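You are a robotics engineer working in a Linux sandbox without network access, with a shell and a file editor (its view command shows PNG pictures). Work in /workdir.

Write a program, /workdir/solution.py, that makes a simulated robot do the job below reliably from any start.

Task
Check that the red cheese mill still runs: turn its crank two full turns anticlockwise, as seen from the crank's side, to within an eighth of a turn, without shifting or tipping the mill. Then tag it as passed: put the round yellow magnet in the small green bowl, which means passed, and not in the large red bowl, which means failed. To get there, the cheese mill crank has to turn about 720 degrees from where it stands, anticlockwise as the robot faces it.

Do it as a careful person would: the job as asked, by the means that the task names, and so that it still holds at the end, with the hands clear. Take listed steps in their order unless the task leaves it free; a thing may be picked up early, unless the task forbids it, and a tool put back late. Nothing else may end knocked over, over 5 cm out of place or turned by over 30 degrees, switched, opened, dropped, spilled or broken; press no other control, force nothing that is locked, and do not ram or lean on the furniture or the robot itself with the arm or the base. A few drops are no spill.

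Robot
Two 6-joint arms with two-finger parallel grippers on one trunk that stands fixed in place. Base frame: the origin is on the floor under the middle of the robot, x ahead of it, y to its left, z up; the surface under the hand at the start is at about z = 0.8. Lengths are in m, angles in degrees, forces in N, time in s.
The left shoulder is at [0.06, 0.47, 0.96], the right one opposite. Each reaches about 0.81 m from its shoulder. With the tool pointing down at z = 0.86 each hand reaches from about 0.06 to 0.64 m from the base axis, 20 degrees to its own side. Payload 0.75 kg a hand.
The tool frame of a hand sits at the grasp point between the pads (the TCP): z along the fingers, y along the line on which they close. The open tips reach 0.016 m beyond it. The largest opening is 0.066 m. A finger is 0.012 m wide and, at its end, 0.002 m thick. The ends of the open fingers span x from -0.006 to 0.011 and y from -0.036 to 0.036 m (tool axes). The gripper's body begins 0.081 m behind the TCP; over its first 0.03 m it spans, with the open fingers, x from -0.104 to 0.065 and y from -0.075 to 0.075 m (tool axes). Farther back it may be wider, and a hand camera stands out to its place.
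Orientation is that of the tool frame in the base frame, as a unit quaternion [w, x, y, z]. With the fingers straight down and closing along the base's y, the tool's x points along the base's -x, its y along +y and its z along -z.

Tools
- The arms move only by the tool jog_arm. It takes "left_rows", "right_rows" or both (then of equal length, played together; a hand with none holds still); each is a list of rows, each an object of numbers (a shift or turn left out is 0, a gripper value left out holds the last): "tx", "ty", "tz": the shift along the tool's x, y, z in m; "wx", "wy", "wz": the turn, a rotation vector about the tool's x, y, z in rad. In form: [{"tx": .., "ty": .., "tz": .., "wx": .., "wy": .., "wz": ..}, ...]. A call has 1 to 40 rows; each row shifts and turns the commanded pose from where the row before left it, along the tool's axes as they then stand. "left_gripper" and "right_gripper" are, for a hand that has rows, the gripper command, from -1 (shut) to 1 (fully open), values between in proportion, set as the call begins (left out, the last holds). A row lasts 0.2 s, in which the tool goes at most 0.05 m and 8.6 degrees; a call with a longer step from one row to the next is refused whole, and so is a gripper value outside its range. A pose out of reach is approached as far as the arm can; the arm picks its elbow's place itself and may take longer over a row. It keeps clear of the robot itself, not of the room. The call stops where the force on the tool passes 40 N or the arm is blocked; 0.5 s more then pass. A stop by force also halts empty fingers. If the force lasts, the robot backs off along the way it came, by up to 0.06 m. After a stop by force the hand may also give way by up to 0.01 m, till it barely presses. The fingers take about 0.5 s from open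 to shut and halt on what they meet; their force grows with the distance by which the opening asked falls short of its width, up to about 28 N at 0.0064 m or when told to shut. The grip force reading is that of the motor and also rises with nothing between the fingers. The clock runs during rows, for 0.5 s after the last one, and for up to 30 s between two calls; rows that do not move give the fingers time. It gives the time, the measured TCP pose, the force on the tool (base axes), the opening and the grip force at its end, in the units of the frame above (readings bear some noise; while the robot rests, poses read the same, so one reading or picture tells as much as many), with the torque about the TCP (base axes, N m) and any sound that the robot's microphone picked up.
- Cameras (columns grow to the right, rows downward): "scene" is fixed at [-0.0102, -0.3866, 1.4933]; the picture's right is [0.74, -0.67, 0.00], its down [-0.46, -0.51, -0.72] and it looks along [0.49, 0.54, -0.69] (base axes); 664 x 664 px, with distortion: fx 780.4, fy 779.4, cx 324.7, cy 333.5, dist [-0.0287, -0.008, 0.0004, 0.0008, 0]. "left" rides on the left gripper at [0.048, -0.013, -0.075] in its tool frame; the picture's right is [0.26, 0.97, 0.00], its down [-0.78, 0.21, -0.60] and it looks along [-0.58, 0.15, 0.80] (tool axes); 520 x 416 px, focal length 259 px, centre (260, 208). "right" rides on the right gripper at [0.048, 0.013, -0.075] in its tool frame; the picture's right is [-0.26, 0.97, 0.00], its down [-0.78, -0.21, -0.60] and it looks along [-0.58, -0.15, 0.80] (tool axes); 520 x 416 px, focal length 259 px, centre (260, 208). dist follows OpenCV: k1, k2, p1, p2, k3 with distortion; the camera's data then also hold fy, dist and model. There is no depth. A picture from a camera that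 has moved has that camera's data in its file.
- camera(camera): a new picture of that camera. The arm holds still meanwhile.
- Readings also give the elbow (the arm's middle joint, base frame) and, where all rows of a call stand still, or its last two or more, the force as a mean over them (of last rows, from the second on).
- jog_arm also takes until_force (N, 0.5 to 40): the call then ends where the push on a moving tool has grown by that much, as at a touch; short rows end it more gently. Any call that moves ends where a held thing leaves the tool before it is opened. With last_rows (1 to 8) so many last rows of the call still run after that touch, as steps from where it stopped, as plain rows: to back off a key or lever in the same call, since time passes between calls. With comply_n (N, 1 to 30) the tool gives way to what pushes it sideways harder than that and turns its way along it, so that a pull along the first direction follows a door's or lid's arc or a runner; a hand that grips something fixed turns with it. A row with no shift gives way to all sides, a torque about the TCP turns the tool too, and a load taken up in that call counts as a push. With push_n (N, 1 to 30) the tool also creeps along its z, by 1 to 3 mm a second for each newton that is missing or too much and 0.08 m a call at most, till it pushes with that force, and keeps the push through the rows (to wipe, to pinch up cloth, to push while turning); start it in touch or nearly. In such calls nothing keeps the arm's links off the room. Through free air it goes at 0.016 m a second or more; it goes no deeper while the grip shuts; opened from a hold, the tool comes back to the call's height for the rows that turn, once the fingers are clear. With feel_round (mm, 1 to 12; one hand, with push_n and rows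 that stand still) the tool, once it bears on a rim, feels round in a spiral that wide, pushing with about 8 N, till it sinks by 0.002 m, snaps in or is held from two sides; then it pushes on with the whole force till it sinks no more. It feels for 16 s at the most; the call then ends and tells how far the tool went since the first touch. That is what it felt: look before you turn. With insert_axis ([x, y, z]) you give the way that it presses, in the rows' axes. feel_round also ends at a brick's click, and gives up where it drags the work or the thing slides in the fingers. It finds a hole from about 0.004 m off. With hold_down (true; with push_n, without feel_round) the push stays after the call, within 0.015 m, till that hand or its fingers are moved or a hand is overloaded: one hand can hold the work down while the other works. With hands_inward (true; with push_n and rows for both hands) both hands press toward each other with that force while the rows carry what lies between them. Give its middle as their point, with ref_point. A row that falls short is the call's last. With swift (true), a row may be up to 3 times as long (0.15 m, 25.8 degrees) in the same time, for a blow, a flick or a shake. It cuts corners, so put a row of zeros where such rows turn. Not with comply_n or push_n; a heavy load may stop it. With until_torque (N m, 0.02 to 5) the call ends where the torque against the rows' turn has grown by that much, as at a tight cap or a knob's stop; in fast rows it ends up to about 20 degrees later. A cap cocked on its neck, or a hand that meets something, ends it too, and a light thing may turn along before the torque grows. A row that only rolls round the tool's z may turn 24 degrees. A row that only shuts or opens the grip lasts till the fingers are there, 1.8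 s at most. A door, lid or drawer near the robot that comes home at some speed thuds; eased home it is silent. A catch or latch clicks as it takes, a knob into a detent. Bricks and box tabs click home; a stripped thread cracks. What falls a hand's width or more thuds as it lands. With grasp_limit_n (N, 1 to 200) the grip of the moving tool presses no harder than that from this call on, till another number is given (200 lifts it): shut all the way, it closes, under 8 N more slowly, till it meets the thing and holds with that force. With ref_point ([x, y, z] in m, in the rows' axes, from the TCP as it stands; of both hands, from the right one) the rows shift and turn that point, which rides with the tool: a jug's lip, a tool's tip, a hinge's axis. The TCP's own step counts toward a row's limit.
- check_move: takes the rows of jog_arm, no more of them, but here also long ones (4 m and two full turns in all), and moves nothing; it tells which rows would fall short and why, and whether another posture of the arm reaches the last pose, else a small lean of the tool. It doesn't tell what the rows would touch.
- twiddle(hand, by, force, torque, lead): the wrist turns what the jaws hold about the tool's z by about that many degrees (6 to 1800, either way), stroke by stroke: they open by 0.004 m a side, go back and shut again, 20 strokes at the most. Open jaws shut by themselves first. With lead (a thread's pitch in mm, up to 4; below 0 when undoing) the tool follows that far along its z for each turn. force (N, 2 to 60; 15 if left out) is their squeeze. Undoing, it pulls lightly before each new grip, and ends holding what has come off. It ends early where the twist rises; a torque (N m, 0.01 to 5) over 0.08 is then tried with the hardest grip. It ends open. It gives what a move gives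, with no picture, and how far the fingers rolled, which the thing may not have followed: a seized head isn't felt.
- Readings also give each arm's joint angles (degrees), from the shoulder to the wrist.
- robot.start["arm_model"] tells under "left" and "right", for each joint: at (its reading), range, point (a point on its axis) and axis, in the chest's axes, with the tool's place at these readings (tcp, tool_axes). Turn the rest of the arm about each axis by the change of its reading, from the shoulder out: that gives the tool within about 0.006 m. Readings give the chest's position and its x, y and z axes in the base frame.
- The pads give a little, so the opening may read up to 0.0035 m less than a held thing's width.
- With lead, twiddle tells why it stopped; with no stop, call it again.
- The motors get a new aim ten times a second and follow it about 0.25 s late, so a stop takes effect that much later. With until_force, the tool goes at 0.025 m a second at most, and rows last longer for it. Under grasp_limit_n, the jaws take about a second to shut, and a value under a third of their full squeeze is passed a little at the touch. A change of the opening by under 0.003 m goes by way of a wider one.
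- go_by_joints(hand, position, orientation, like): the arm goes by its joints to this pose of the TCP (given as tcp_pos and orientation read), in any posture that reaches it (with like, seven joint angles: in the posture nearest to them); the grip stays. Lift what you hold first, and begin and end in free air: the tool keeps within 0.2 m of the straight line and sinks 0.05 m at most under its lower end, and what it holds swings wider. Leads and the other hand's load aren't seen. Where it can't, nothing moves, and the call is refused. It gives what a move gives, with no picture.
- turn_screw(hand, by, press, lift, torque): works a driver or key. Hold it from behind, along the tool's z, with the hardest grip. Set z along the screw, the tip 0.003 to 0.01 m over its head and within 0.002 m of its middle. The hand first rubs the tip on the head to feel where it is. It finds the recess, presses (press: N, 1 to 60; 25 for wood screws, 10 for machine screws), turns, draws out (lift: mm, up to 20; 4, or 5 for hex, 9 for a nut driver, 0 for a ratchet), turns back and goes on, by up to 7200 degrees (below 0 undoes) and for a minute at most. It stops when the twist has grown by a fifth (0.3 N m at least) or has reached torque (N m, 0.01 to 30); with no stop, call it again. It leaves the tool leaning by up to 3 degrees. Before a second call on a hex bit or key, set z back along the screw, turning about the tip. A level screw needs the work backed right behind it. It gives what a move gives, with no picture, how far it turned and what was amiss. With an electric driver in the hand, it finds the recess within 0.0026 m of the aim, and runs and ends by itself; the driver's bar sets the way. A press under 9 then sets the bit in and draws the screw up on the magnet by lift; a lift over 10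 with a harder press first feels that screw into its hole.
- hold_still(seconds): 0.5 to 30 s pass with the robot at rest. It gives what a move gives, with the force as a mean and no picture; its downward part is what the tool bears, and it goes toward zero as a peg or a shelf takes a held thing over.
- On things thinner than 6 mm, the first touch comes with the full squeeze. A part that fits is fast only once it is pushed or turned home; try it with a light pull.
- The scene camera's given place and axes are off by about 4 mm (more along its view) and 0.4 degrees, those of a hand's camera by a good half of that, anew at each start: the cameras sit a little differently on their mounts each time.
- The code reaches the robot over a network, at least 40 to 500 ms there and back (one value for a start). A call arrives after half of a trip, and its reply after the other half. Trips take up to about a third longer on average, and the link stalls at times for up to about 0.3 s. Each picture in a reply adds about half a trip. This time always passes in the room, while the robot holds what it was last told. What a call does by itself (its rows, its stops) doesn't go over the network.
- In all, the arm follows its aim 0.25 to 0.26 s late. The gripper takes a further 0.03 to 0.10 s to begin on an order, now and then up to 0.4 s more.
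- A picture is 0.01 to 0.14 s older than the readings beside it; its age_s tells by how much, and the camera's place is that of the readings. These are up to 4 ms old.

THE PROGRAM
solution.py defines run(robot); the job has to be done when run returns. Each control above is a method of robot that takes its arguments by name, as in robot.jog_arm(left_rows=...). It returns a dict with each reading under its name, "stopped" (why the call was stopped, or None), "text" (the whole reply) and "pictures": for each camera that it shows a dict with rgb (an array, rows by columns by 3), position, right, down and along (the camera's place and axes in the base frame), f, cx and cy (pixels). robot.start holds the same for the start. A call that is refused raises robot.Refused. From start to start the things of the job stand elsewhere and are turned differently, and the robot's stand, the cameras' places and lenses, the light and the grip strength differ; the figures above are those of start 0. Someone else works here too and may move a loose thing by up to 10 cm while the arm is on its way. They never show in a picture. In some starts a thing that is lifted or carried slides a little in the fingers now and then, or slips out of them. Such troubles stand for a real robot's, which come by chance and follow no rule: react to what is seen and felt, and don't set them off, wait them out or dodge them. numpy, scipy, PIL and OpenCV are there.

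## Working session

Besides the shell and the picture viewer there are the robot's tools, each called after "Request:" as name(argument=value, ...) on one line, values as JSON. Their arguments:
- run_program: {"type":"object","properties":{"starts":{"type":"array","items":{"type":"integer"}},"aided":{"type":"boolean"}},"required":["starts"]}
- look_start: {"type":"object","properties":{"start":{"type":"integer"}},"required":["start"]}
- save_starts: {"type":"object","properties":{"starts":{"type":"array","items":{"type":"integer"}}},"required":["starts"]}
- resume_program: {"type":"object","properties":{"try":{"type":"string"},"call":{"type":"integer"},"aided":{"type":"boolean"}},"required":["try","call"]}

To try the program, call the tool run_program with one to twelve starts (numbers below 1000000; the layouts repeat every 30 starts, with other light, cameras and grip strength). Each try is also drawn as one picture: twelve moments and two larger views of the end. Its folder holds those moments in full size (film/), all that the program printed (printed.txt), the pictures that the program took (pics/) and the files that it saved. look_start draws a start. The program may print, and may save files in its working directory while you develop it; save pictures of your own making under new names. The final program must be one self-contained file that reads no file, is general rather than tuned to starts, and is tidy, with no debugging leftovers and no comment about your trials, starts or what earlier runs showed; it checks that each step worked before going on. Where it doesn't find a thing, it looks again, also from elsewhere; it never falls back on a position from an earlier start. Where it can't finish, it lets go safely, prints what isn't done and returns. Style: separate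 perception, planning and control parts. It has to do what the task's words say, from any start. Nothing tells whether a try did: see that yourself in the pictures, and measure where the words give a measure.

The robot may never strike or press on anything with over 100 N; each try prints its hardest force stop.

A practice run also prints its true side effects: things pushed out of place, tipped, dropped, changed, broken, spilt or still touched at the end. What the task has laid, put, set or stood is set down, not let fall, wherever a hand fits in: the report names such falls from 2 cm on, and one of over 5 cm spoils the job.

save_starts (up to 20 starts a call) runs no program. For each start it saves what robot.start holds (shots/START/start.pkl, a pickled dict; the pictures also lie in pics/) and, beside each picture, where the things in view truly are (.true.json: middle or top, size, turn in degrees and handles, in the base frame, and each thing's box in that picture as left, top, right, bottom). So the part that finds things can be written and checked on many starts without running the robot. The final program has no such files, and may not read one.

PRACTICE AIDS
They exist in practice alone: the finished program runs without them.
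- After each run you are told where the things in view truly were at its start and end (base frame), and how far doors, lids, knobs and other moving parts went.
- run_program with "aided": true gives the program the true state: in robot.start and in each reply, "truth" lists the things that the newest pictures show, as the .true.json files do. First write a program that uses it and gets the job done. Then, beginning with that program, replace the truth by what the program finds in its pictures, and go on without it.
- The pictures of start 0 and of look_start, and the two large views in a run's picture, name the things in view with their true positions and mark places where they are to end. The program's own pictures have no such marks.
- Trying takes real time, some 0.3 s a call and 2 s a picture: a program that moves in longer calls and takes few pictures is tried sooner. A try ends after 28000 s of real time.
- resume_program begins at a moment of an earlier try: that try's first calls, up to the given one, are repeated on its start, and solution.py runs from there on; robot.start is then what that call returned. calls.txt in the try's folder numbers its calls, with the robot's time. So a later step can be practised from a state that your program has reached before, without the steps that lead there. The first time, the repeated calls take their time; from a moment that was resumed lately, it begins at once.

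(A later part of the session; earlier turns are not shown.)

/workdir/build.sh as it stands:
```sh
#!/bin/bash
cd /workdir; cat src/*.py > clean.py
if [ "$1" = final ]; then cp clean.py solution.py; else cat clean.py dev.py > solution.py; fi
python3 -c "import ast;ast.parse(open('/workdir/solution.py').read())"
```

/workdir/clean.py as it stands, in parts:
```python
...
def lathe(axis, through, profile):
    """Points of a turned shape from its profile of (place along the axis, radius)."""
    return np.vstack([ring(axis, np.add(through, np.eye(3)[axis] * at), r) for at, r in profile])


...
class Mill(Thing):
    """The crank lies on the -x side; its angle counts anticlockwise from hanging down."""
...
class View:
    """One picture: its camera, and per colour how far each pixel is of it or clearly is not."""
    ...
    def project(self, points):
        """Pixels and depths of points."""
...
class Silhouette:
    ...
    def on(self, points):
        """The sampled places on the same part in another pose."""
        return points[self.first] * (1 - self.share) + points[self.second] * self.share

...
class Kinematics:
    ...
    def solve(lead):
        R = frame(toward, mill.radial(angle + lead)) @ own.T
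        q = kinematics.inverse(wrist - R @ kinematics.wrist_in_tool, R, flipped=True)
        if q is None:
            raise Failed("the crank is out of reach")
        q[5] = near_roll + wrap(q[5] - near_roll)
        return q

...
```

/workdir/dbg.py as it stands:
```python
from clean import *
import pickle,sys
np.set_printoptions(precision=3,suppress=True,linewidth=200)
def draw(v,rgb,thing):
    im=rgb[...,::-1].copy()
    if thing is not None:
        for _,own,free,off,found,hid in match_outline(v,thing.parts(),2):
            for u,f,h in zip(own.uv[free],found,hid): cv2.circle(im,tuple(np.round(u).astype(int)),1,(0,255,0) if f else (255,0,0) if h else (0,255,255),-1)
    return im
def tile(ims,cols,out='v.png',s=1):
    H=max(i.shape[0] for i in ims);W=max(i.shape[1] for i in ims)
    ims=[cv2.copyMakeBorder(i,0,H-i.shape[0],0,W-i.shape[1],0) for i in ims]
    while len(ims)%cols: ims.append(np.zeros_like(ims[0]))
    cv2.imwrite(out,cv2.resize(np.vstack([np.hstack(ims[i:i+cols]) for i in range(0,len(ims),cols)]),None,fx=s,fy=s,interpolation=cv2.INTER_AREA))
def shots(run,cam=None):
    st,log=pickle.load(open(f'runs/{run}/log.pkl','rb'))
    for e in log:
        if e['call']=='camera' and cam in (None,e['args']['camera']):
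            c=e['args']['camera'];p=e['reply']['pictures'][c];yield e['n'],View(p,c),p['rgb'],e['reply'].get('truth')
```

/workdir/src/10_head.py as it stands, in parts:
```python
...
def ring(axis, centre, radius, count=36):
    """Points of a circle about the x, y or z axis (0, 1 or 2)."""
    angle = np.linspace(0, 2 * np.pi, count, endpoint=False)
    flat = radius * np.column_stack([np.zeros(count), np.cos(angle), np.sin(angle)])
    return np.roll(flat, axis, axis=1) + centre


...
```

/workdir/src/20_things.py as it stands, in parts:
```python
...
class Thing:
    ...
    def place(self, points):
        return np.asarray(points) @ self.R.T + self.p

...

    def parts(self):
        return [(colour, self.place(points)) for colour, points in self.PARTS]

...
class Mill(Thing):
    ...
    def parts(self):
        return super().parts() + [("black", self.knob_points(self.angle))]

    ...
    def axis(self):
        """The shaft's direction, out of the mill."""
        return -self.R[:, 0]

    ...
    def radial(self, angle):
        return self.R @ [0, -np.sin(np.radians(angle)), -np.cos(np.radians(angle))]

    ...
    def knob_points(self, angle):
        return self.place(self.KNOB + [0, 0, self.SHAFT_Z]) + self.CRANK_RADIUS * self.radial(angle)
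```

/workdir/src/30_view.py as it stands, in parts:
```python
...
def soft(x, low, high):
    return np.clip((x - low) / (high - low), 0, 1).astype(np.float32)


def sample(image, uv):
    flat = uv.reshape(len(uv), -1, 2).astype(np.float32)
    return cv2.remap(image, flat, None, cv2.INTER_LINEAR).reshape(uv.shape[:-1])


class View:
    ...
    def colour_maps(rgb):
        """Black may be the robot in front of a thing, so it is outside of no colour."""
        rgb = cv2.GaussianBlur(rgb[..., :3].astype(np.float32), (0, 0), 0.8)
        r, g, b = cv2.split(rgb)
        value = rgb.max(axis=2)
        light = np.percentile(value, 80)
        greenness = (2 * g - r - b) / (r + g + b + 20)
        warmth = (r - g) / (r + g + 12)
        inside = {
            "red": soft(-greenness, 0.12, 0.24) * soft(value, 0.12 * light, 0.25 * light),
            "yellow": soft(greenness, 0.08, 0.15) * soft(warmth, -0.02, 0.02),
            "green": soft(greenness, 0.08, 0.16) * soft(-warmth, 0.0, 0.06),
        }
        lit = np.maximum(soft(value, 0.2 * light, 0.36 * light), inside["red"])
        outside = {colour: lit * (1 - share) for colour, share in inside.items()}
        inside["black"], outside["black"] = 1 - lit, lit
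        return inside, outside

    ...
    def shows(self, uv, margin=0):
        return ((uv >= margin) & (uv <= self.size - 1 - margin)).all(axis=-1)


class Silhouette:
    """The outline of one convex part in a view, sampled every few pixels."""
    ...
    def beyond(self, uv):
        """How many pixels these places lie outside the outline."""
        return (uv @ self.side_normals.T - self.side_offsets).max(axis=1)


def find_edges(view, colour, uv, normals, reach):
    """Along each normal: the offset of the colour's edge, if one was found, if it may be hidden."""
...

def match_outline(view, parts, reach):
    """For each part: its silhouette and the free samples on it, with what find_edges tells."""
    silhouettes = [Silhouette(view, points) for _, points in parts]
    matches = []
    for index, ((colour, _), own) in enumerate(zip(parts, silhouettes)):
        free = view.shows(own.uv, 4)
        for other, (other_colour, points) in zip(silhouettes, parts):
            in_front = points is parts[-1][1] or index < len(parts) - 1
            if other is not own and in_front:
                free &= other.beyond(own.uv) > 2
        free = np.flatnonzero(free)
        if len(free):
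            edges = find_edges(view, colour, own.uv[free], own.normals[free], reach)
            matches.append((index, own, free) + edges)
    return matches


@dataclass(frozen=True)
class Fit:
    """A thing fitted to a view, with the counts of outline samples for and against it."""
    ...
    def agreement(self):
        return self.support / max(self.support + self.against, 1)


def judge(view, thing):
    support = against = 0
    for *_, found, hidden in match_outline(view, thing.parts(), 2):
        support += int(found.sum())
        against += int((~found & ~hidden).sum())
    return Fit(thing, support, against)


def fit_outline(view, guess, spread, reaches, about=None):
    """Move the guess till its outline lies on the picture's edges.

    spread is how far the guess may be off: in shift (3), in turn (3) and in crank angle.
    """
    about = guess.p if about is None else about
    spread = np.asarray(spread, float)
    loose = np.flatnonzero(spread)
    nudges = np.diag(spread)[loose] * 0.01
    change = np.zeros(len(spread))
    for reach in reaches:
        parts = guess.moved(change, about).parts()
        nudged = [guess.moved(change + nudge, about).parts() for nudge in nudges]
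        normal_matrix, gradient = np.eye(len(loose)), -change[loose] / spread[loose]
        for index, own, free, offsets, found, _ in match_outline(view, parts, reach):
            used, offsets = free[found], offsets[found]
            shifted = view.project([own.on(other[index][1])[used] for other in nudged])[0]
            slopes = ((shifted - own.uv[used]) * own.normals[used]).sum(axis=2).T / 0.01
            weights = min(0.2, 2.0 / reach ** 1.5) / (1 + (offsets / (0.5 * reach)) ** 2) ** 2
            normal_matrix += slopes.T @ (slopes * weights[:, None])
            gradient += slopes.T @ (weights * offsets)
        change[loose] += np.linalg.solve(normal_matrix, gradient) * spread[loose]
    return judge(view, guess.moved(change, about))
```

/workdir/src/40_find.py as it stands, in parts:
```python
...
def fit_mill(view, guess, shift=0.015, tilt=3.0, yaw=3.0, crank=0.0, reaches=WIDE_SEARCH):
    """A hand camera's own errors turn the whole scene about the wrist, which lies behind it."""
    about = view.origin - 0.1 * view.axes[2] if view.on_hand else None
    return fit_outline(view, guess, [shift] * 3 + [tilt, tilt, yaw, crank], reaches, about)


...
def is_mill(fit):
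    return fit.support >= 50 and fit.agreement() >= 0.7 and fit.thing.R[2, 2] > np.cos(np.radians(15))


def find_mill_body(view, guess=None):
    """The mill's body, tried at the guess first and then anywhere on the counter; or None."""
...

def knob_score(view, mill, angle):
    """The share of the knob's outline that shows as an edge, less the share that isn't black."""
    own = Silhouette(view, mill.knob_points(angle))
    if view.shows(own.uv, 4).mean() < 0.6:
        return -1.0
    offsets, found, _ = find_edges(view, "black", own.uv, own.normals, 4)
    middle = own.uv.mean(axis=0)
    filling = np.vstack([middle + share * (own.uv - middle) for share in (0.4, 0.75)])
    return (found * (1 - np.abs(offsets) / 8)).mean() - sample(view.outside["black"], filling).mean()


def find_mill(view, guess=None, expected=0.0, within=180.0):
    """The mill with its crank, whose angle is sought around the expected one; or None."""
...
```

```bash
cd /workdir && cat runs/008_start3/notes.txt && python3 - <<'E'
import re
s=open('src/30_view.py').read()
old=s[s.index("def match_outline"):s.index("@dataclass(frozen=True)\nclass Fit")]
new='''def match_outline(view, parts, reach):
    """For each part: its silhouette and the samples that no other part covers, with their edges."""
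    silhouettes = [Silhouette(view, points) for _, points in parts]
    matches = []
    for index, ((colour, _), own) in enumerate(zip(parts, silhouettes)):
        free = view.shows(own.uv, 4)
        for other in silhouettes:
            if other is not own and own.nearest > other.nearest - STANDS_OUT:
                free &= other.beyond(own.uv) > 2
        free = np.flatnonzero(free)
        if len(free):
            edges = find_edges(view, colour, own.uv[free], own.normals[free], reach)
            matches.append((index, own, free) + edges)
    return matches


'''
print(old)
E
cat calib.py; cat shots/3/pics/*left.true.json | head -80
```

```text
#5 t=13 ok=1 exp 0 seen -2.4 true -0.0 knob [-13. -14. 170.] wrist [-140.   11.  104.] roll -54 ([0.51, 0.144, 0.923], -180.0, 0)
#7 t=16 ok=1 exp -2 seen -2.5 true -0.0 knob [-19.  -9.  59.] wrist [-61.   3.   0.] roll -25 ([0.51, 0.144, 0.923], -180.0, 0)
#9 t=19 ok=1 exp -3 seen -0.9 true -0.0 knob [-21.  -4.  44.] wrist [-46.  -6.  -5.] roll -26 ([0.51, 0.144, 0.923], -180.0, 0)
#11 t=22 ok=1 exp -1 seen -0.2 true -0.0 knob [-8.  1. -1.] wrist [ 1. -4. -3.] roll -25 ([0.51, 0.144, 0.923], -180.0, 0)
#13 t=26 ok=0 exp 30 seen -0.2 true 23.9 knob [-16.  46.  -9.] wrist [ 3. -3. -5.] roll 13 ([0.51, 0.144, 0.923], -180.0, 0)
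#16 t=34 ok=1 exp -0 seen 21.7 true 24.1 knob [-24.   7.  57.] wrist [-61.  17. -18.] roll 17 ([0.51, 0.144, 0.923], -180.0, 0)
#18 t=36 ok=1 exp 22 seen 20.9 true 24.1 knob [-24.  -6.  65.] wrist [-68.   4.  -4.] roll 2 ([0.51, 0.144, 0.923], -180.0, 0)
#20 t=39 ok=1 exp 21 seen 20.2 true 24.1 knob [-16.  -1.  45.] wrist [-46.  -1.   0.] roll -1 ([0.51, 0.144, 0.923], -180.0, 0)
#22 t=42 ok=0 exp 20 seen 20.2 true 24.1 knob [-3.  1.  1.] wrist [-0. -1. -1.] roll -3 ([0.51, 0.144, 0.923], -180.0, 0)
#25 t=50 ok=1 exp 20 seen 20.8 true 24.1 knob [-22. -13.  61.] wrist [-64.   5.  -6.] roll 0 ([0.51, 0.144, 0.923], -180.0, 0)
#27 t=52 ok=1 exp 21 seen 20.9 true 24.1 knob [-22.  -5.  64.] wrist [-66.  -1.  -0.] roll -1 ([0.51, 0.144, 0.923], -180.0, 0)
#29 t=55 ok=1 exp 21 seen 20.4 true 24.1 knob [-16.  -2.  44.] wrist [-45.   0.  -2.] roll -1 ([0.51, 0.144, 0.923], -180.0, 0)
#31 t=58 ok=0 exp 20 seen 20.4 true 24.1 knob [-3. -1. -0.] wrist [ 1.  2. -2.] roll -3 ([0.51, 0.144, 0.923], -180.0, 0)
#34 t=66 ok=1 exp 20 seen 20.7 true 24.1 knob [-22. -16.  61.] wrist [-63.   9.  -5.] roll 1 ([0.51, 0.144, 0.923], -180.0, 0)
#36 t=68 ok=1 exp 21 seen 20.4 true 24.1 knob [-22.  -7.  64.] wrist [-66.   3.  -2.] roll 0 ([0.51, 0.144, 0.923], -180.0, 0)
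#38 t=70 ok=1 exp 20 seen 19.8 true 24.1 knob [-16.   0.  44.] wrist [-45.  -1.   0.] roll -2 ([0.51, 0.144, 0.923], -180.0, 0)
#40 t=74 ok=0 exp 20 seen 19.8 true 24.1 knob [-0.  2.  0.] wrist [ 1. -1.  2.] roll -5 ([0.51, 0.144, 0.923], -180.0, 0)
#43 t=81 ok=1 exp 20 seen 20.8 true 24.1 knob [-17. -13.  59.] wrist [-61.   4.  -2.] roll -1 ([0.51, 0.144, 0.923], -180.0, 0)
cpu 16.441240689
def match_outline(view, parts, reach):
    """For each part: its silhouette and the free samples on it, with what find_edges tells."""
    silhouettes = [Silhouette(view, points) for _, points in parts]
    matches = []
    for index, ((colour, _), own) in enumerate(zip(parts, silhouettes)):
        free = view.shows(own.uv, 4)
        for other, (other_colour, points) in zip(silhouettes, parts):
            in_front = points is parts[-1][1] or index < len(parts) - 1
            if other is not own and in_front:
                free &= other.beyond(own.uv) > 2
        free = np.flatnonzero(free)
        if len(free):
            edges = find_edges(view, colour, own.uv[free], own.normals[free], reach)
            matches.append((index, own, free) + edges)
    return matches



exec(open('lib0.py').read());exec(open('kin0.py').read());exec(open('per0.py').read())
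import glob
from scipy.optimize import least_squares
P0=dict(by=-0.0295,br=0.058,bh=0.012,c0r=0.051,c0z=0.013,c1r=0.028,c1z=0.055,k0r=0.027,k1r=0.024,dr=0.039,dz=0.153,dy0=-0.05,dy1=0.068,hy=0.012,h0x=0.026,h0y=0.03,h1x=0.028,h1y=0.032,hz=0.246,nr=0.0115,nx0=-0.107,nx1=-0.07)
def rect(cy,hx,hy,z,r=0.005):
    a=np.radians([0,30,60,90]);q=np.stack([hx-r+r*np.cos(a),hy-r+r*np.sin(a)],1)
    q=np.concatenate([q*s for s in ([1,1],[-1,1],[1,-1],[-1,-1])])
    return np.c_[q[:,0],q[:,1]+cy,np.full(16,z)]
def shapes(p):
    V=np.vstack;by=p['by']
    return [V([ring(2,[0,by,p['c0z']],p['c0r']),ring(2,[0,by,p['c1z']],p['c1r'])]),
     V([ring(2,[0,by,p['c1z']-0.005],p['k0r']),ring(2,[0,by,0.135],p['k1r'])]),
     V([ring(1,[0,p['dy0'],p['dz']],p['dr']),ring(1,[0,p['dy1'],p['dz']],p['dr'])]),
     V([rect(p['hy'],p['h0x'],p['h0y'],0.18),rect(p['hy'],p['h1x'],p['h1y'],p['hz'])]),
     V([ring(2,[0,by,0.001],p['br']),ring(2,[0,by,p['bh']],p['br'])]),
     V([ring(0,[p['nx0'],0,0.088],p['nr']-0.003),ring(0,[p['nx0']+0.003,0,0.088],p['nr']),ring(0,[p['nx1']-0.002,0,0.088],p['nr']),ring(0,[p['nx1'],0,0.088],p['nr']-0.002)])]
COL=['red']*4+['black']*2
data=[]
for f in sorted(glob.glob('runs/006_*/log.pkl')):
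    for e in pickle.load(open(f,'rb')):
        if e['cam']=='left' or e['tag']=='park':
            c=[t for t in e['truth'] if 'pivot' in t]
            if c: data.append((View(e['pic']),np.array(c[0]['pivot'])+[0.05,0,-0.148],e['cam'],f+e['tag']))
for s in range(40):
    d=pickle.load(open(f'shots/{s}/start.pkl','rb'));t=json.load(open(f'shots/{s}/pics/000_scene.true.json'))['things'][0]
    data.append((View(d['pictures']['scene']),np.array(t['pivot'])+[0.05,0,-0.148],'scene',str(s)))
def xf(x,pts,o,v,cam):
    c=v.origin if cam=='scene' else v.origin-0.1*v.axes[2]
    return (pts+o-c)@Rot.from_rotvec(x[3:]).as_matrix().T+c+x[:3]
SIG={'scene':np.r_[[0.003]*3,[0.005]*3],'left':np.r_[[0.012]*3,[0.05]*3]}
X=[np.zeros(6) for _ in data];p=dict(P0);keys=list(p)
for it,reach in enumerate([40,30,20,14,10,8,6,5,4,3,3,3]):
    S=shapes(p);dS=[shapes({**p,k:p[k]+1e-4}) for k in keys]
    H=np.eye(len(keys))/0.005**2;g=np.array([P0[k]-p[k] for k in keys])/0.005**2;keep=[];allr=[]
    for n,(v,o,cam,name) in enumerate(data):
        x=X[n];rc=min(reach,10) if cam=='scene' else reach
        J=[];r=[]
        for k,i,j,t,uv,nr in outline(v,[xf(x,s,o,v,cam) for s in S]):
            if len(i)==0 or (k>=4 and it<3):continue
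            d,ok=edge_offsets(v,COL[k],uv,nr,rc)
            f=lambda S,x:((v.project(xf(x,S[k][i]*(1-t)+S[k][j]*t,o,v,cam))[0]-uv)*nr).sum(1)
            J.append(np.stack([f(S,x+1e-4*e) for e in np.eye(6)]+[f(s,x) for s in dS],1)[ok]/1e-4);r.append(d[ok])
        if not J: keep.append(None);continue
        J=np.vstack(J);r=np.concatenate(r);w=0.2/(1+(r/(rc*0.4))**2)**2;allr.append(r)
        A=J.T@(J*w[:,None]);b=J.T@(w*r);Ax=A[:6,:6]+np.diag(SIG[cam]**-2.);bx=b[:6]-x/SIG[cam]**2
        Ai=np.linalg.inv(Ax);H+=A[6:,6:]-A[6:,:6]@Ai@A[:6,6:];g+=b[6:]-A[6:,:6]@Ai@bx;keep.append((Ai,bx,A[:6,6:]))
    dp=np.linalg.solve(H,g) if it>=3 else np.zeros(len(keys))
    for n,k in enumerate(keep):
        if k: X[n]=X[n]+k[0]@(k[1]-k[2]@dp)
    for k,d in zip(keys,dp):p[k]+=d
    r=np.concatenate(allr);print(it,len(r),np.sqrt(np.mean(r**2)).round(2),np.mean(abs(r)<=1).round(2))
print({k:round(float(v),4) for k,v in p.items()})
S=shapes(p);ims=[]
for n in [1,2,5,6,11,13,17,25,29,38,42,47]:
    v,o,cam,name=data[n];im=v.rgb[...,::-1].copy()
    for k,i,j,t,uv,nr in outline(v,[xf(X[n],s,o,v,cam) for s in S]):
        if len(i)==0:continue
        d,ok=edge_offsets(v,COL[k],uv,nr,3)
        for u,kk in zip(uv,ok): cv2.circle(im,tuple(np.round(u).astype(int)),1,(0,255,0) if kk else (255,0,0),-1)
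    ims.append(cv2.resize(im,(520,416)));print(name,np.round(X[n][:3]*1000),np.degrees(X[n][3:]).round(1))
cv2.imwrite('v.png',np.vstack([np.hstack(ims[i:i+4]) for i in (0,4,8)]))
{"time_s": 0.0, "things": [{"name": "cheese mill crank", "centre": [0.432, 0.15, 0.9], "handles": [[0.422, 0.15, 0.888]], "moves": "turns", "axis": [-1.0, 0.0, 0.0], "pivot": [0.46, 0.15, 0.948], "now": -0.0, "shut_open": [0.0, 360.0], "box": [234, 198, 276, 320]}, {"name": "fridge magnet", "centre": [0.436, -0.083, 0.804], "size": [0.03, 0.03, 0.009], "yaw": -51.0, "tilt": 0, "foot_top_z": [0.8, 0.809], "box": [17, 116, 51, 131]}, {"name": "ramekin", "centre": [0.607, -0.106, 0.821], "size": [0.09, 0.086, 0.041], "yaw": -18.0, "tilt": 0, "foot_top_z": [0.8, 0.841], "box": [0, 232, 42, 274]}, {"name": "rotary cheese mill", "centre": [0.51, 0.144, 0.923], "size": [0.116, 0.163, 0.246], "yaw": -180.0, "tilt": 0, "foot_top_z": [0.8, 1.046], "box": [151, 192, 334, 416]}, {"name": "mixing bowl", "centre": [0.56, -0.28, 0.836], "size": [0.17, 0.162, 0.071], "yaw": 90.0, "tilt": 0, "foot_top_z": [0.8, 0.871]}]}
```

```bash
cd /workdir && cat > t.py <<'E'
from dbg import *
ims=[]
for n,v,rgb,tr in shots('008_start3','left'):
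    ims.append(rgb[...,::-1].copy())
print(len(ims))
tile(ims[:6],3)
E
python3 t.py
```

```text
18
```

View /workdir/v.png

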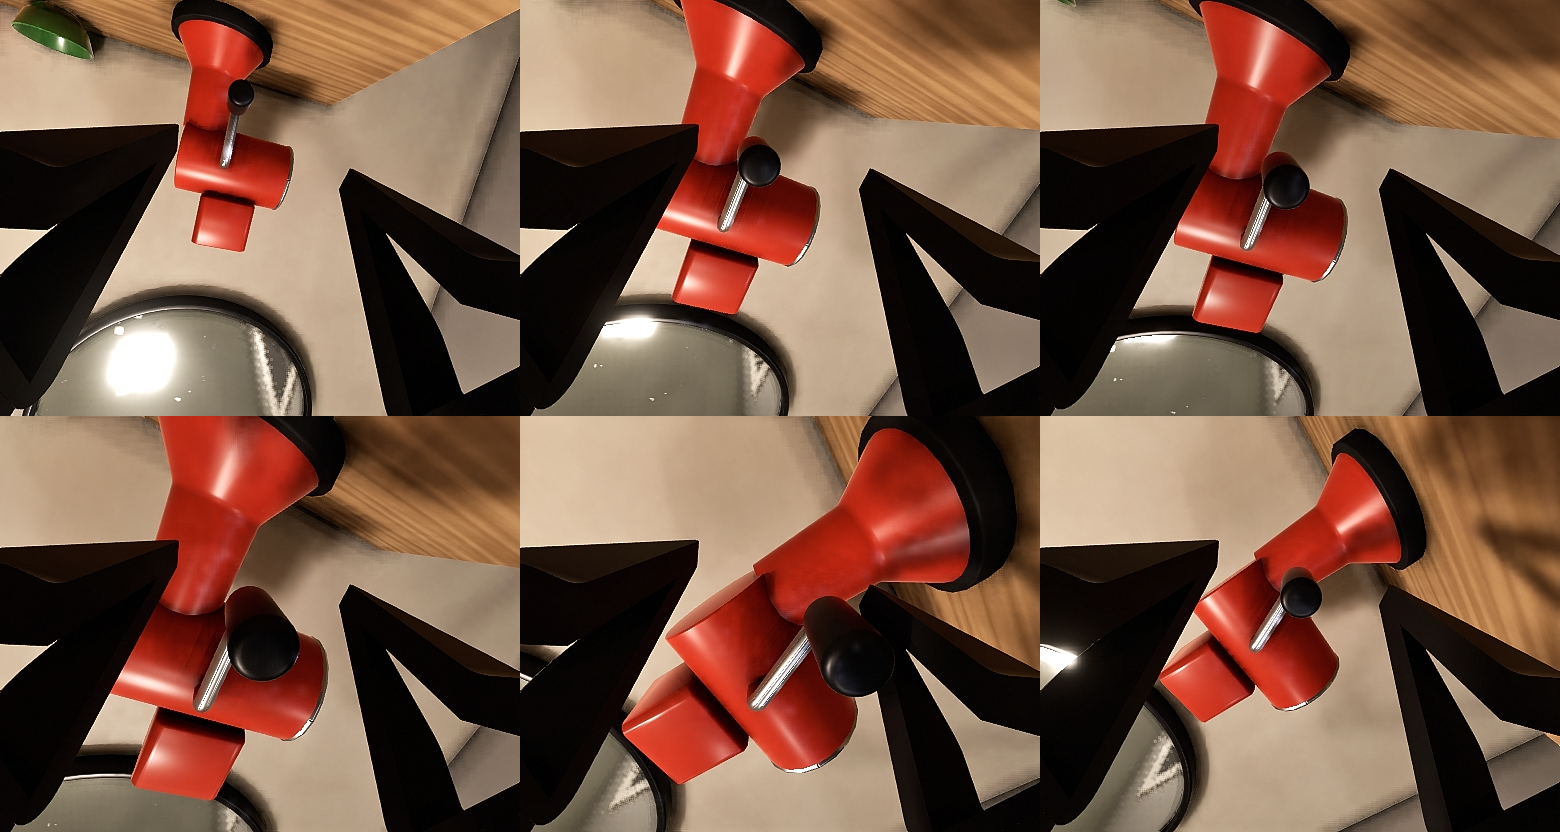

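```bash
cd /workdir && python3 - <<'E'
s=open('src/30_view.py').read()
old=s[s.index("def match_outline"):s.index("@dataclass(frozen=True)\nclass Fit")]
new='''def match_outline(view, parts, reach):
    """For each part: its silhouette and the samples that no other part covers, with their edges."""
    silhouettes = [Silhouette(view, part.points) for part in parts]
    matches = []
    for index, (part, own) in enumerate(zip(parts, silhouettes)):
        free = view.shows(own.uv, 4)
        for other in silhouettes:
            if other is not own and not part.in_front:
                free &= other.beyond(own.uv) > 2
        free = np.flatnonzero(free)
        if len(free):
            edges = find_edges(view, part.colour, own.uv[free], own.normals[free], reach)
            matches.append((index, own, free) + edges)
    return matches


'''
s=s.replace(old,new).replace("other[index][1]","other[index].points")
open('src/30_view.py','w').write(s)
s=open('src/20_things.py').read()
s=s.replace('''@dataclass(frozen=True)
class Thing:''','''@dataclass(frozen=True)
class Part:
    """The convex hull of some points; one in front is covered by no other part."""
    colour: str
    points: np.ndarray
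    in_front: bool = False


@dataclass(frozen=True)
class Thing:''')
s=s.replace("return [(colour, self.place(points)) for","return [Part(colour, self.place(points)) for")
s=s.replace('[("black", self.knob_points(self.angle))]','[Part("black", self.knob_points(self.angle), True)]')
open('src/20_things.py','w').write(s)
E
./build.sh && cat > t.py <<'E'
from dbg import *
ims=[];m=None
for n,v,rgb,tr in shots('008_start3','left'):
    b=find_mill_body(v,m)
    mm=find_mill(v,m,0 if m is None else m.angle,180 if m is None else 60)
    if mm is not None: m=mm
    f=judge(v,b) if b else None
    print(n,f and (f.support,f.against),mm and round(mm.angle,1),mm and round(knob_score(v,mm,mm.angle),2))
    ims.append(draw(v,rgb,mm))
tile([ims[i] for i in (3,4,5,8,9,12)],3)
E
python3 t.py
```

```text
5 (185, 18) -2.4 0.64
7 (193, 12) -2.5 0.57
9 (202, 14) -0.9 0.51
11 (239, 18) -0.3 0.59
13 (236, 94) None None
16 (270, 21) 21.6 0.57
18 (238, 18) 20.9 0.6
20 (228, 33) 20.1 0.59
22 (230, 60) 19.9 0.65
25 (228, 9) 21.1 0.63
27 (233, 20) 21.0 0.59
29 (230, 34) 20.4 0.58
31 (232, 59) 21.4 0.58
34 (220, 8) 21.5 0.62
36 (236, 16) 20.7 0.61
38 (240, 39) 19.6 0.59
40 (227, 62) 19.2 0.64
43 (219, 6) 20.8 0.7
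```

View /workdir/v.png

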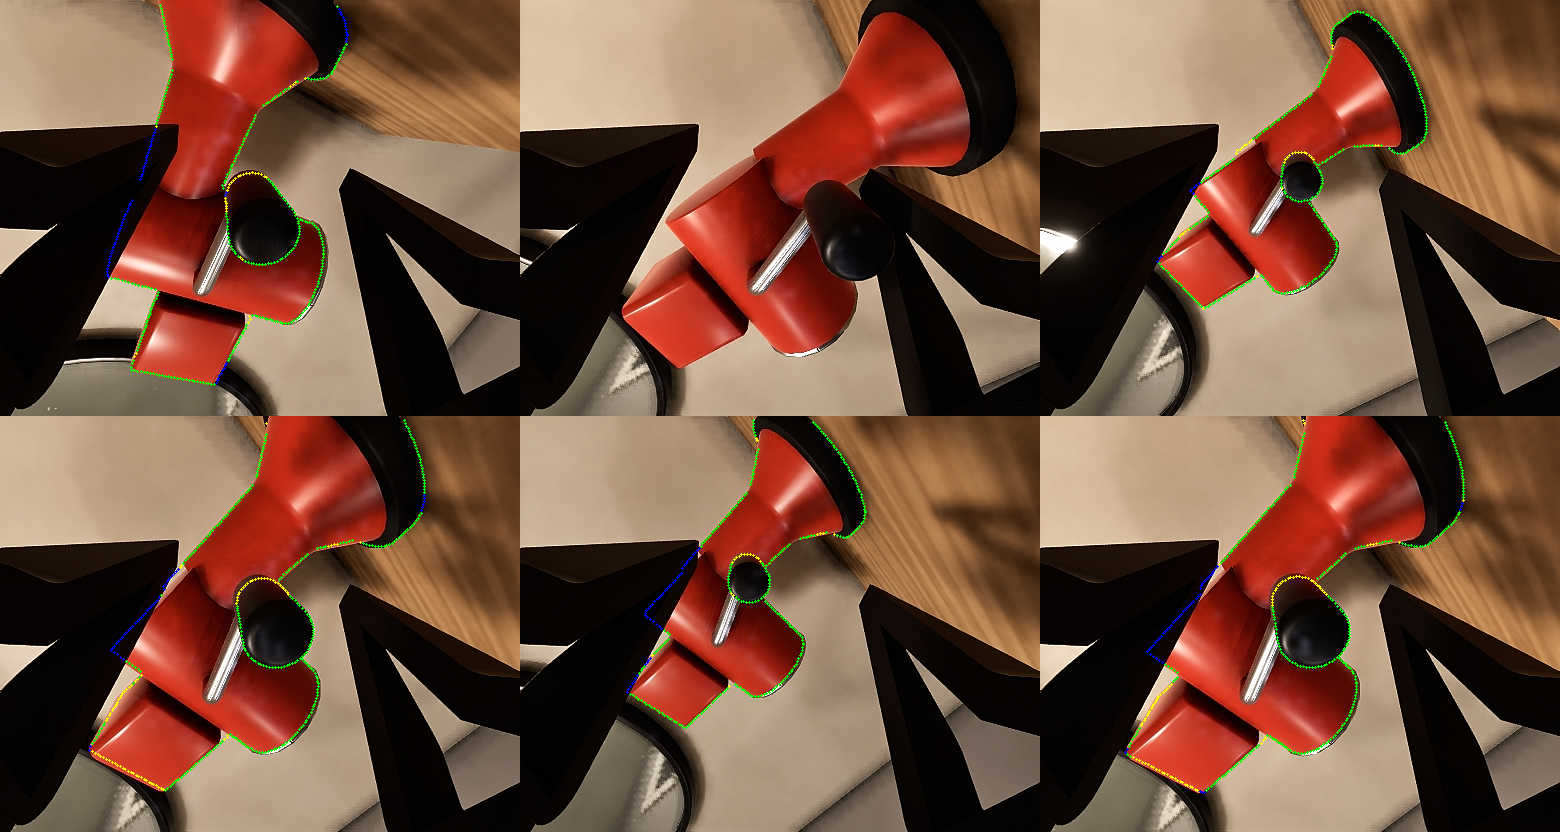

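```bash
cd /workdir && cat > calib2.py <<'E'
from dbg import *
import glob,json
import clean
P0=dict(by=-0.03,br=0.0577,bh=0.015,c0r=0.050,c1r=0.025,k0r=0.027,k1r=0.024,dr=0.0405,dz=0.148,dy0=-0.05,dy1=0.0735,hy=0.0146,h0x=0.03,h0y=0.032,h1x=0.031,h1y=0.032,hz=0.245,hr=0.005,nr=0.0107,nx0=-0.108,nx1=-0.068,nq=0.003,cr=0.06,dy2=0.07,dr2=0.0405,bq=0.002)
def rect(cy,hx,hy,z,r):
    a=np.radians([0,30,60,90]);q=np.stack([hx-r+r*np.cos(a),hy-r+r*np.sin(a)],1)
    q=np.concatenate([q*s for s in ([1,1],[-1,1],[1,-1],[-1,-1])])
    return np.c_[q[:,0],q[:,1]+cy,np.full(16,z)]
def shapes(p,ang):
    F=[0,p['by'],0];a=np.radians(ang)
    return [lathe(2,F,[(0.0125,p['c0r']),(0.053,p['c1r'])]),lathe(2,F,[(0.048,p['k0r']),(0.135,p['k1r'])]),
     lathe(1,[0,0,p['dz']],[(p['dy0'],p['dr']),(p['dy1'],p['dr2'])]),
     np.vstack([rect(p['hy'],p['h0x'],p['h0y'],0.18,p['hr']),rect(p['hy'],p['h1x'],p['h1y'],p['hz'],p['hr'])]),
     lathe(2,F,[(0.001,p['br']),(p['bh']-0.003,p['br']),(p['bh'],p['br']-p['bq'])]),
     lathe(0,[0,-p['cr']*np.sin(a),0.148-p['cr']*np.cos(a)],[(p['nx0'],p['nr']-p['nq']),(p['nx0']+0.003,p['nr']),(p['nx1']-0.002,p['nr']),(p['nx1'],p['nr']-0.002)])]
COL=['red']*4+['black']*2
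data=[]
def add(v,rgb,ang,name,guess=None):
    b=find_mill_body(v,guess)
    if b is not None: data.append([v,rgb,ang,name,b])
    return b
for run in sys.argv[1:]:
    b=None
    for n,v,rgb,tr in list(shots(run,'left')):
        c=[t for t in tr or [] if 'pivot' in t]
        if c: b=add(v,rgb,c[0]['now'],f'{run}#{n}',b) or b
for f in sorted(glob.glob('runs/006_*/log.pkl')):
    for e in pickle.load(open(f,'rb')):
        if e['cam']=='left' or e['tag']=='park':
            c=[t for t in e['truth'] if 'pivot' in t]
            if c: add(View(e['pic'],e['cam']),e['pic']['rgb'],0,f+e['tag'],Mill(np.array(c[0]['pivot'])+[0.05,0,-0.148],np.eye(3)))
print(len(data))
def xf(x,pts,b,v):
    c=v.origin-0.1*v.axes[2]
    return (b.place(pts)-c)@Rotation.from_rotvec(x[3:]).as_matrix().T+c+x[:3]
SIG=np.r_[[0.008]*3,[0.04]*3]
X=[np.zeros(6) for _ in data];p=dict(P0);keys=list(p)
def parts(S,x,b,v): return [Part(c,xf(x,s,b,v),k==5) for k,(c,s) in enumerate(zip(COL,S))]
for it,reach in enumerate([8,8,6,6,5,4,4,3,3,3]):
    H=np.eye(len(keys))/0.003**2;g=np.array([P0[k]-p[k] for k in keys])/0.003**2;keep=[];allr=[]
    for n,(v,rgb,ang,name,b) in enumerate(data):
        S=shapes(p,ang);dS=[shapes({**p,k:p[k]+1e-4},ang) for k in keys]
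        x=X[n];J=[];r=[]
        for k,own,free,off,found,hid in match_outline(v,parts(S,x,b,v),reach):
            u=free[found]
            if not len(u): continue
            f=lambda S,x:((v.project(xf(x,own.on(S[k])[u],b,v))[0]-own.uv[u])*own.normals[u]).sum(1)
            J.append(np.stack([f(S,x+1e-4*e) for e in np.eye(6)]+[f(s,x) for s in dS],1)/1e-4);r.append(off[found])
        J=np.vstack(J);r=np.concatenate(r);w=0.2/(1+(r/(reach*0.5))**2)**2;allr.append(r)
        A=J.T@(J*w[:,None]);bb=J.T@(w*r);Ax=A[:6,:6]+np.diag(SIG**-2.);bx=bb[:6]-x/SIG**2
        Ai=np.linalg.inv(Ax);H+=A[6:,6:]-A[6:,:6]@Ai@A[:6,6:];g+=bb[6:]-A[6:,:6]@Ai@bx;keep.append((Ai,bx,A[:6,6:]))
    dp=np.linalg.solve(H,g)
    for n,k in enumerate(keep): X[n]=X[n]+k[0]@(k[1]-k[2]@dp)
    for k,d in zip(keys,dp):p[k]+=d
    r=np.concatenate(allr);print(it,len(r),np.sqrt(np.mean(r**2)).round(2),np.mean(abs(r)<=1).round(2))
print({k:round(float(v),4) for k,v in p.items()})
class T:
    def __init__(s,pp): s.pp=pp
    def parts(s): return s.pp
idx=np.linspace(0,len(data)-1,12).astype(int) if len(sys.argv)>2 else [3,4,5,8,12,20]
tile([draw(data[n][0],data[n][1],T(parts(shapes(p,data[n][2]),X[n],data[n][4],data[n][0])))[:416,:520] for n in idx],3 if len(idx)<7 else 4)
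E
python3 calib2.py 008_start3
```

```text
79
0 19264 1.89 0.79
1 19383 1.62 0.86
2 19240 1.21 0.89
3 19236 1.21 0.89
4 19143 1.07 0.9
5 18971 0.91 0.91
6 18935 0.91 0.91
7 18702 0.71 0.93
8 18681 0.71 0.93
9 18664 0.7 0.93
{'by': -0.0309, 'br': 0.0573, 'bh': 0.0168, 'c0r': 0.0515, 'c1r': 0.0261, 'k0r': 0.0275, 'k1r': 0.0243, 'dr': 0.0412, 'dz': 0.1486, 'dy0': -0.0497, 'dy1': 0.0732, 'hy': 0.0144, 'h0x': 0.0308, 'h0y': 0.0326, 'h1x': 0.033, 'h1y': 0.0319, 'hz': 0.2452, 'hr': 0.0083, 'nr': 0.0102, 'nx0': -0.1094, 'nx1': -0.0639, 'nq': 0.0029, 'cr': 0.0593, 'dy2': 0.07, 'dr2': 0.0406, 'bq': 0.0009}
```

View /workdir/v.png

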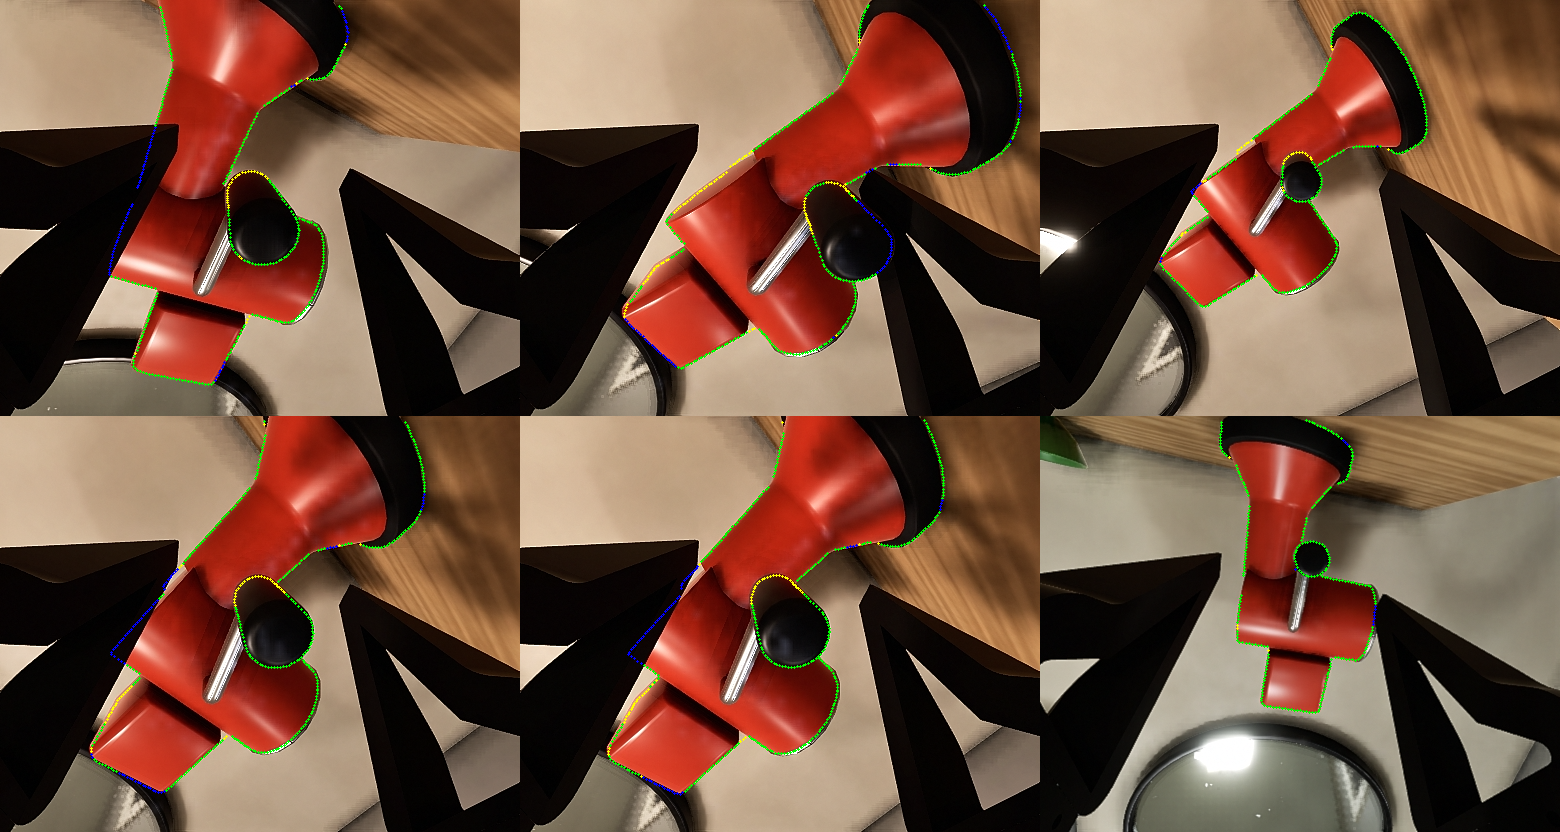

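```bash
cd /workdir && python3 - <<'E'
s=open('src/20_things.py').read()
old=s[s.index("    FOOT = "):s.index("    def parts(self):\n        return super")]
new='''    ROD_X = -0.056
    FOOT = np.array([0.0, -0.0305, 0.0])
    PARTS = [
        ("red", lathe(2, FOOT, [(0.0125, 0.0515), (0.053, 0.026)])),
        ("red", lathe(2, FOOT, [(0.048, 0.0275), (0.135, 0.0243)])),
        ("red", lathe(1, [0, 0, SHAFT_Z], [(-0.05, 0.041), (0.073, 0.041)])),
        ("red", np.vstack([ring(2, [x, y, z], 0.008, 8) for x in (-0.024, 0.024)
                           for y in (-0.0095, 0.0385) for z in (0.18, 0.245)])),
        ("black", lathe(2, FOOT, [(0.001, 0.0573), (0.0165, 0.0573)])),
    ]
    KNOB = lathe(0, [KNOB_X, 0, 0], [(-0.021, 0.0073), (-0.018, 0.0103), (0.018, 0.0103), (0.02, 0.009)])

'''
s=s.replace(old,new)
open('src/20_things.py','w').write(s)
s=open('src/40_find.py').read()
old=s[s.index("def knob_score"):]
new='''def crank_score(view, mill, angle):
    """How well the black knob, and the steel rod before the red drum, show at this angle."""
    knob = Silhouette(view, mill.knob_points(angle))
    if view.shows(knob.uv, 4).mean() < 0.6:
        return -1.0
    offsets, found, _ = find_edges(view, "black", knob.uv, knob.normals, 4)
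    cap = mill.knob(angle) + 0.018 * mill.axis() + ring(0, np.zeros(3), 0.005, 12) @ mill.R.T
    not_black = sample(view.outside["black"], view.project(cap)[0]).mean()
    rod = mill.place([mill.ROD_X, 0, mill.SHAFT_Z]) + np.outer(np.linspace(0.005, 0.035, 10), mill.radial(angle))
    one_side, middle, other_side = (sample(view.inside["red"], view.project(rod + side * mill.radial(angle + 90))[0])
                                    for side in (-0.008, 0.0, 0.008))
    rod_shows = ((one_side + other_side) / 2 - middle).mean()
    return (found * (1 - np.abs(offsets) / 8)).mean() - not_black + 0.5 * rod_shows


def find_mill(view, guess=None, expected=0.0, within=180.0):
    """The mill with its crank, whose angle is sought around the expected one; or None."""
    body = find_mill_body(view, guess)
    if body is None:
        return None
    angles = expected + np.arange(-within, within, 2.0)
    scores = [crank_score(view, body, angle) for angle in angles]
    mill = Mill(body.p, body.R, angles[np.argmax(scores)])
    mill = fit_mill(view, mill, 0.005, 1.5, 1.5, 5.0, (8, 6, 4, 3, 3)).thing
    return mill if crank_score(view, mill, mill.angle) > 0.25 else None


'''
s=s.replace(old,new).replace("fit.agreement() >= 0.7","fit.agreement() >= 0.62")
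open('src/40_find.py','w').write(s)
s=open('src/30_view.py').read()
s=s.replace("soft(-greenness, 0.12, 0.24)","soft(-greenness, 0.09, 0.19)")
open('src/30_view.py','w').write(s)
E
./build.sh && cat > t.py <<'E'
from dbg import *
ims=[];m=None
for n,v,rgb,tr in shots(sys.argv[1],'left'):
    b=find_mill_body(v,m)
    c=[t for t in tr or [] if 'pivot' in t]
    mm=find_mill(v,m,c[0]['now'] if c else 0 if m is None else m.angle,180)
    if mm is not None: m=mm
    f=judge(v,b) if b else None
    if b: 
        A=np.arange(-180,180,2.)+m.angle;S=np.array([crank_score(v,b,a) for a in A])
    print(n,f and (f.support,f.against),c and c[0]['now'],mm and round(mm.angle,1),mm and round(crank_score(v,mm,mm.angle),2),b and S[abs(A-m.angle)>25].max().round(2))
    im=draw(v,rgb,mm)
    if mm:
        rod = mm.place([mm.ROD_X, 0, mm.SHAFT_Z]) + np.outer(np.linspace(0.005, 0.035, 10), mm.radial(mm.angle))
        for u in v.project(rod)[0]: cv2.circle(im,tuple(np.round(u).astype(int)),1,(255,0,255),-1)
    ims.append(im)
tile([ims[int(i)] for i in sys.argv[2:]],3 if len(sys.argv)<9 else 4)
E
python3 t.py 008_start3 0 3 4 5 8 9
```

```text
5 (186, 14) -0.0 -2.3 1.22 0.3
7 (190, 9) -0.0 -1.7 1.21 0.46
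9 (199, 13) -0.0 0.7 1.13 0.57
11 (231, 16) -0.0 0.8 1.08 0.52
13 (245, 68) 23.9 22.1 0.93 0.12
16 (274, 13) 24.1 24.1 1.2 0.26
18 (240, 9) 24.1 23.3 1.23 0.24
20 (237, 10) 24.1 22.6 1.19 0.19
22 (234, 32) 24.1 24.8 1.1 0.35
25 (232, 3) 24.1 24.0 1.26 0.21
27 (240, 9) 24.1 23.2 1.2 0.23
29 (238, 12) 24.1 22.5 1.17 0.18
31 (237, 30) 24.1 24.7 1.07 0.34
34 (224, 5) 24.1 24.1 1.26 0.21
36 (240, 7) 24.1 23.2 1.2 0.23
38 (242, 15) 24.1 22.1 1.18 0.19
40 (232, 32) 24.1 25.0 1.13 0.28
43 (222, 5) 24.1 24.2 1.28 0.25
```

View /workdir/v.png

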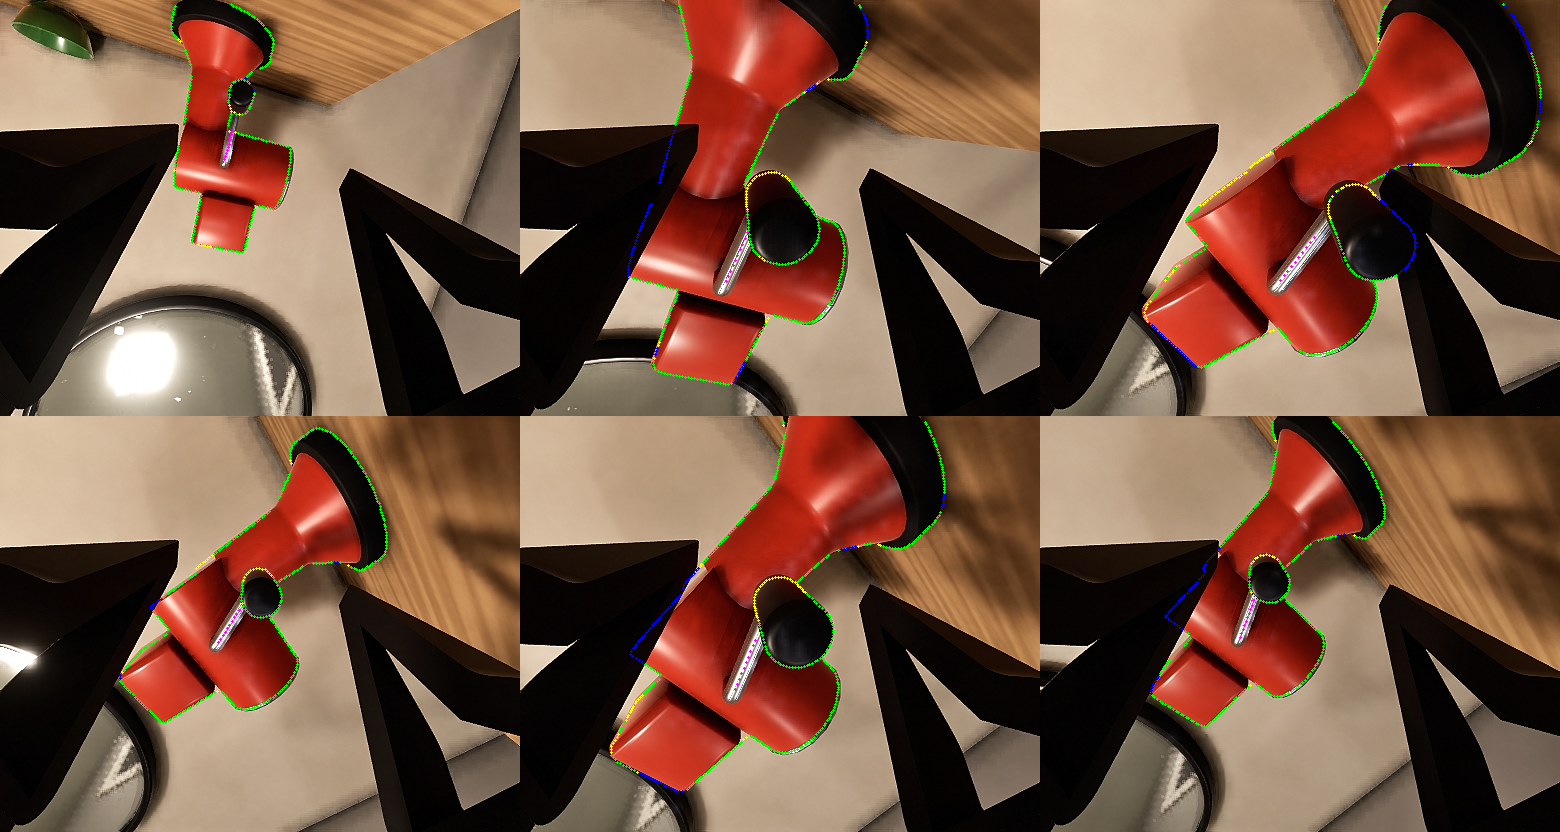

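Request:
run_program(starts=[3], aided=true)

```text
start 3: the program ran to its end; ended at 183 s after 94 calls; force stops 0; side effects: none; picture: runs/009_start3/film.png
truly, at the start (base frame, m): cheese mill crank middle [0.432, 0.15, 0.9], turned to -0.0 degrees (shut 0.0, open 360.0); fridge magnet middle [0.436, -0.083, 0.804], turned -51.0 degrees; ramekin middle [0.607, -0.106, 0.821], turned -18.0 degrees; rotary cheese mill middle [0.51, 0.144, 0.923], turned -180.0 degrees; mixing bowl middle [0.56, -0.28, 0.836], turned 90.0 degrees
truly, at the end (base frame, m): cheese mill crank middle [0.43, 0.169, 0.9], turned to 715.7 degrees (shut 0.0, open 360.0); fridge magnet middle [0.436, -0.083, 0.804], turned -51.0 degrees; ramekin middle [0.607, -0.106, 0.821], turned -18.0 degrees; rotary cheese mill middle [0.506, 0.146, 0.923], turned 171.0 degrees; mixing bowl middle [0.56, -0.28, 0.836], turned 90.0 degrees
truly, parts that move: cheese mill crank turns from 0 (shut) to 360 (open) degrees: -0 at the start, -0 to 715.7 on the way, 715.7 at the end
```

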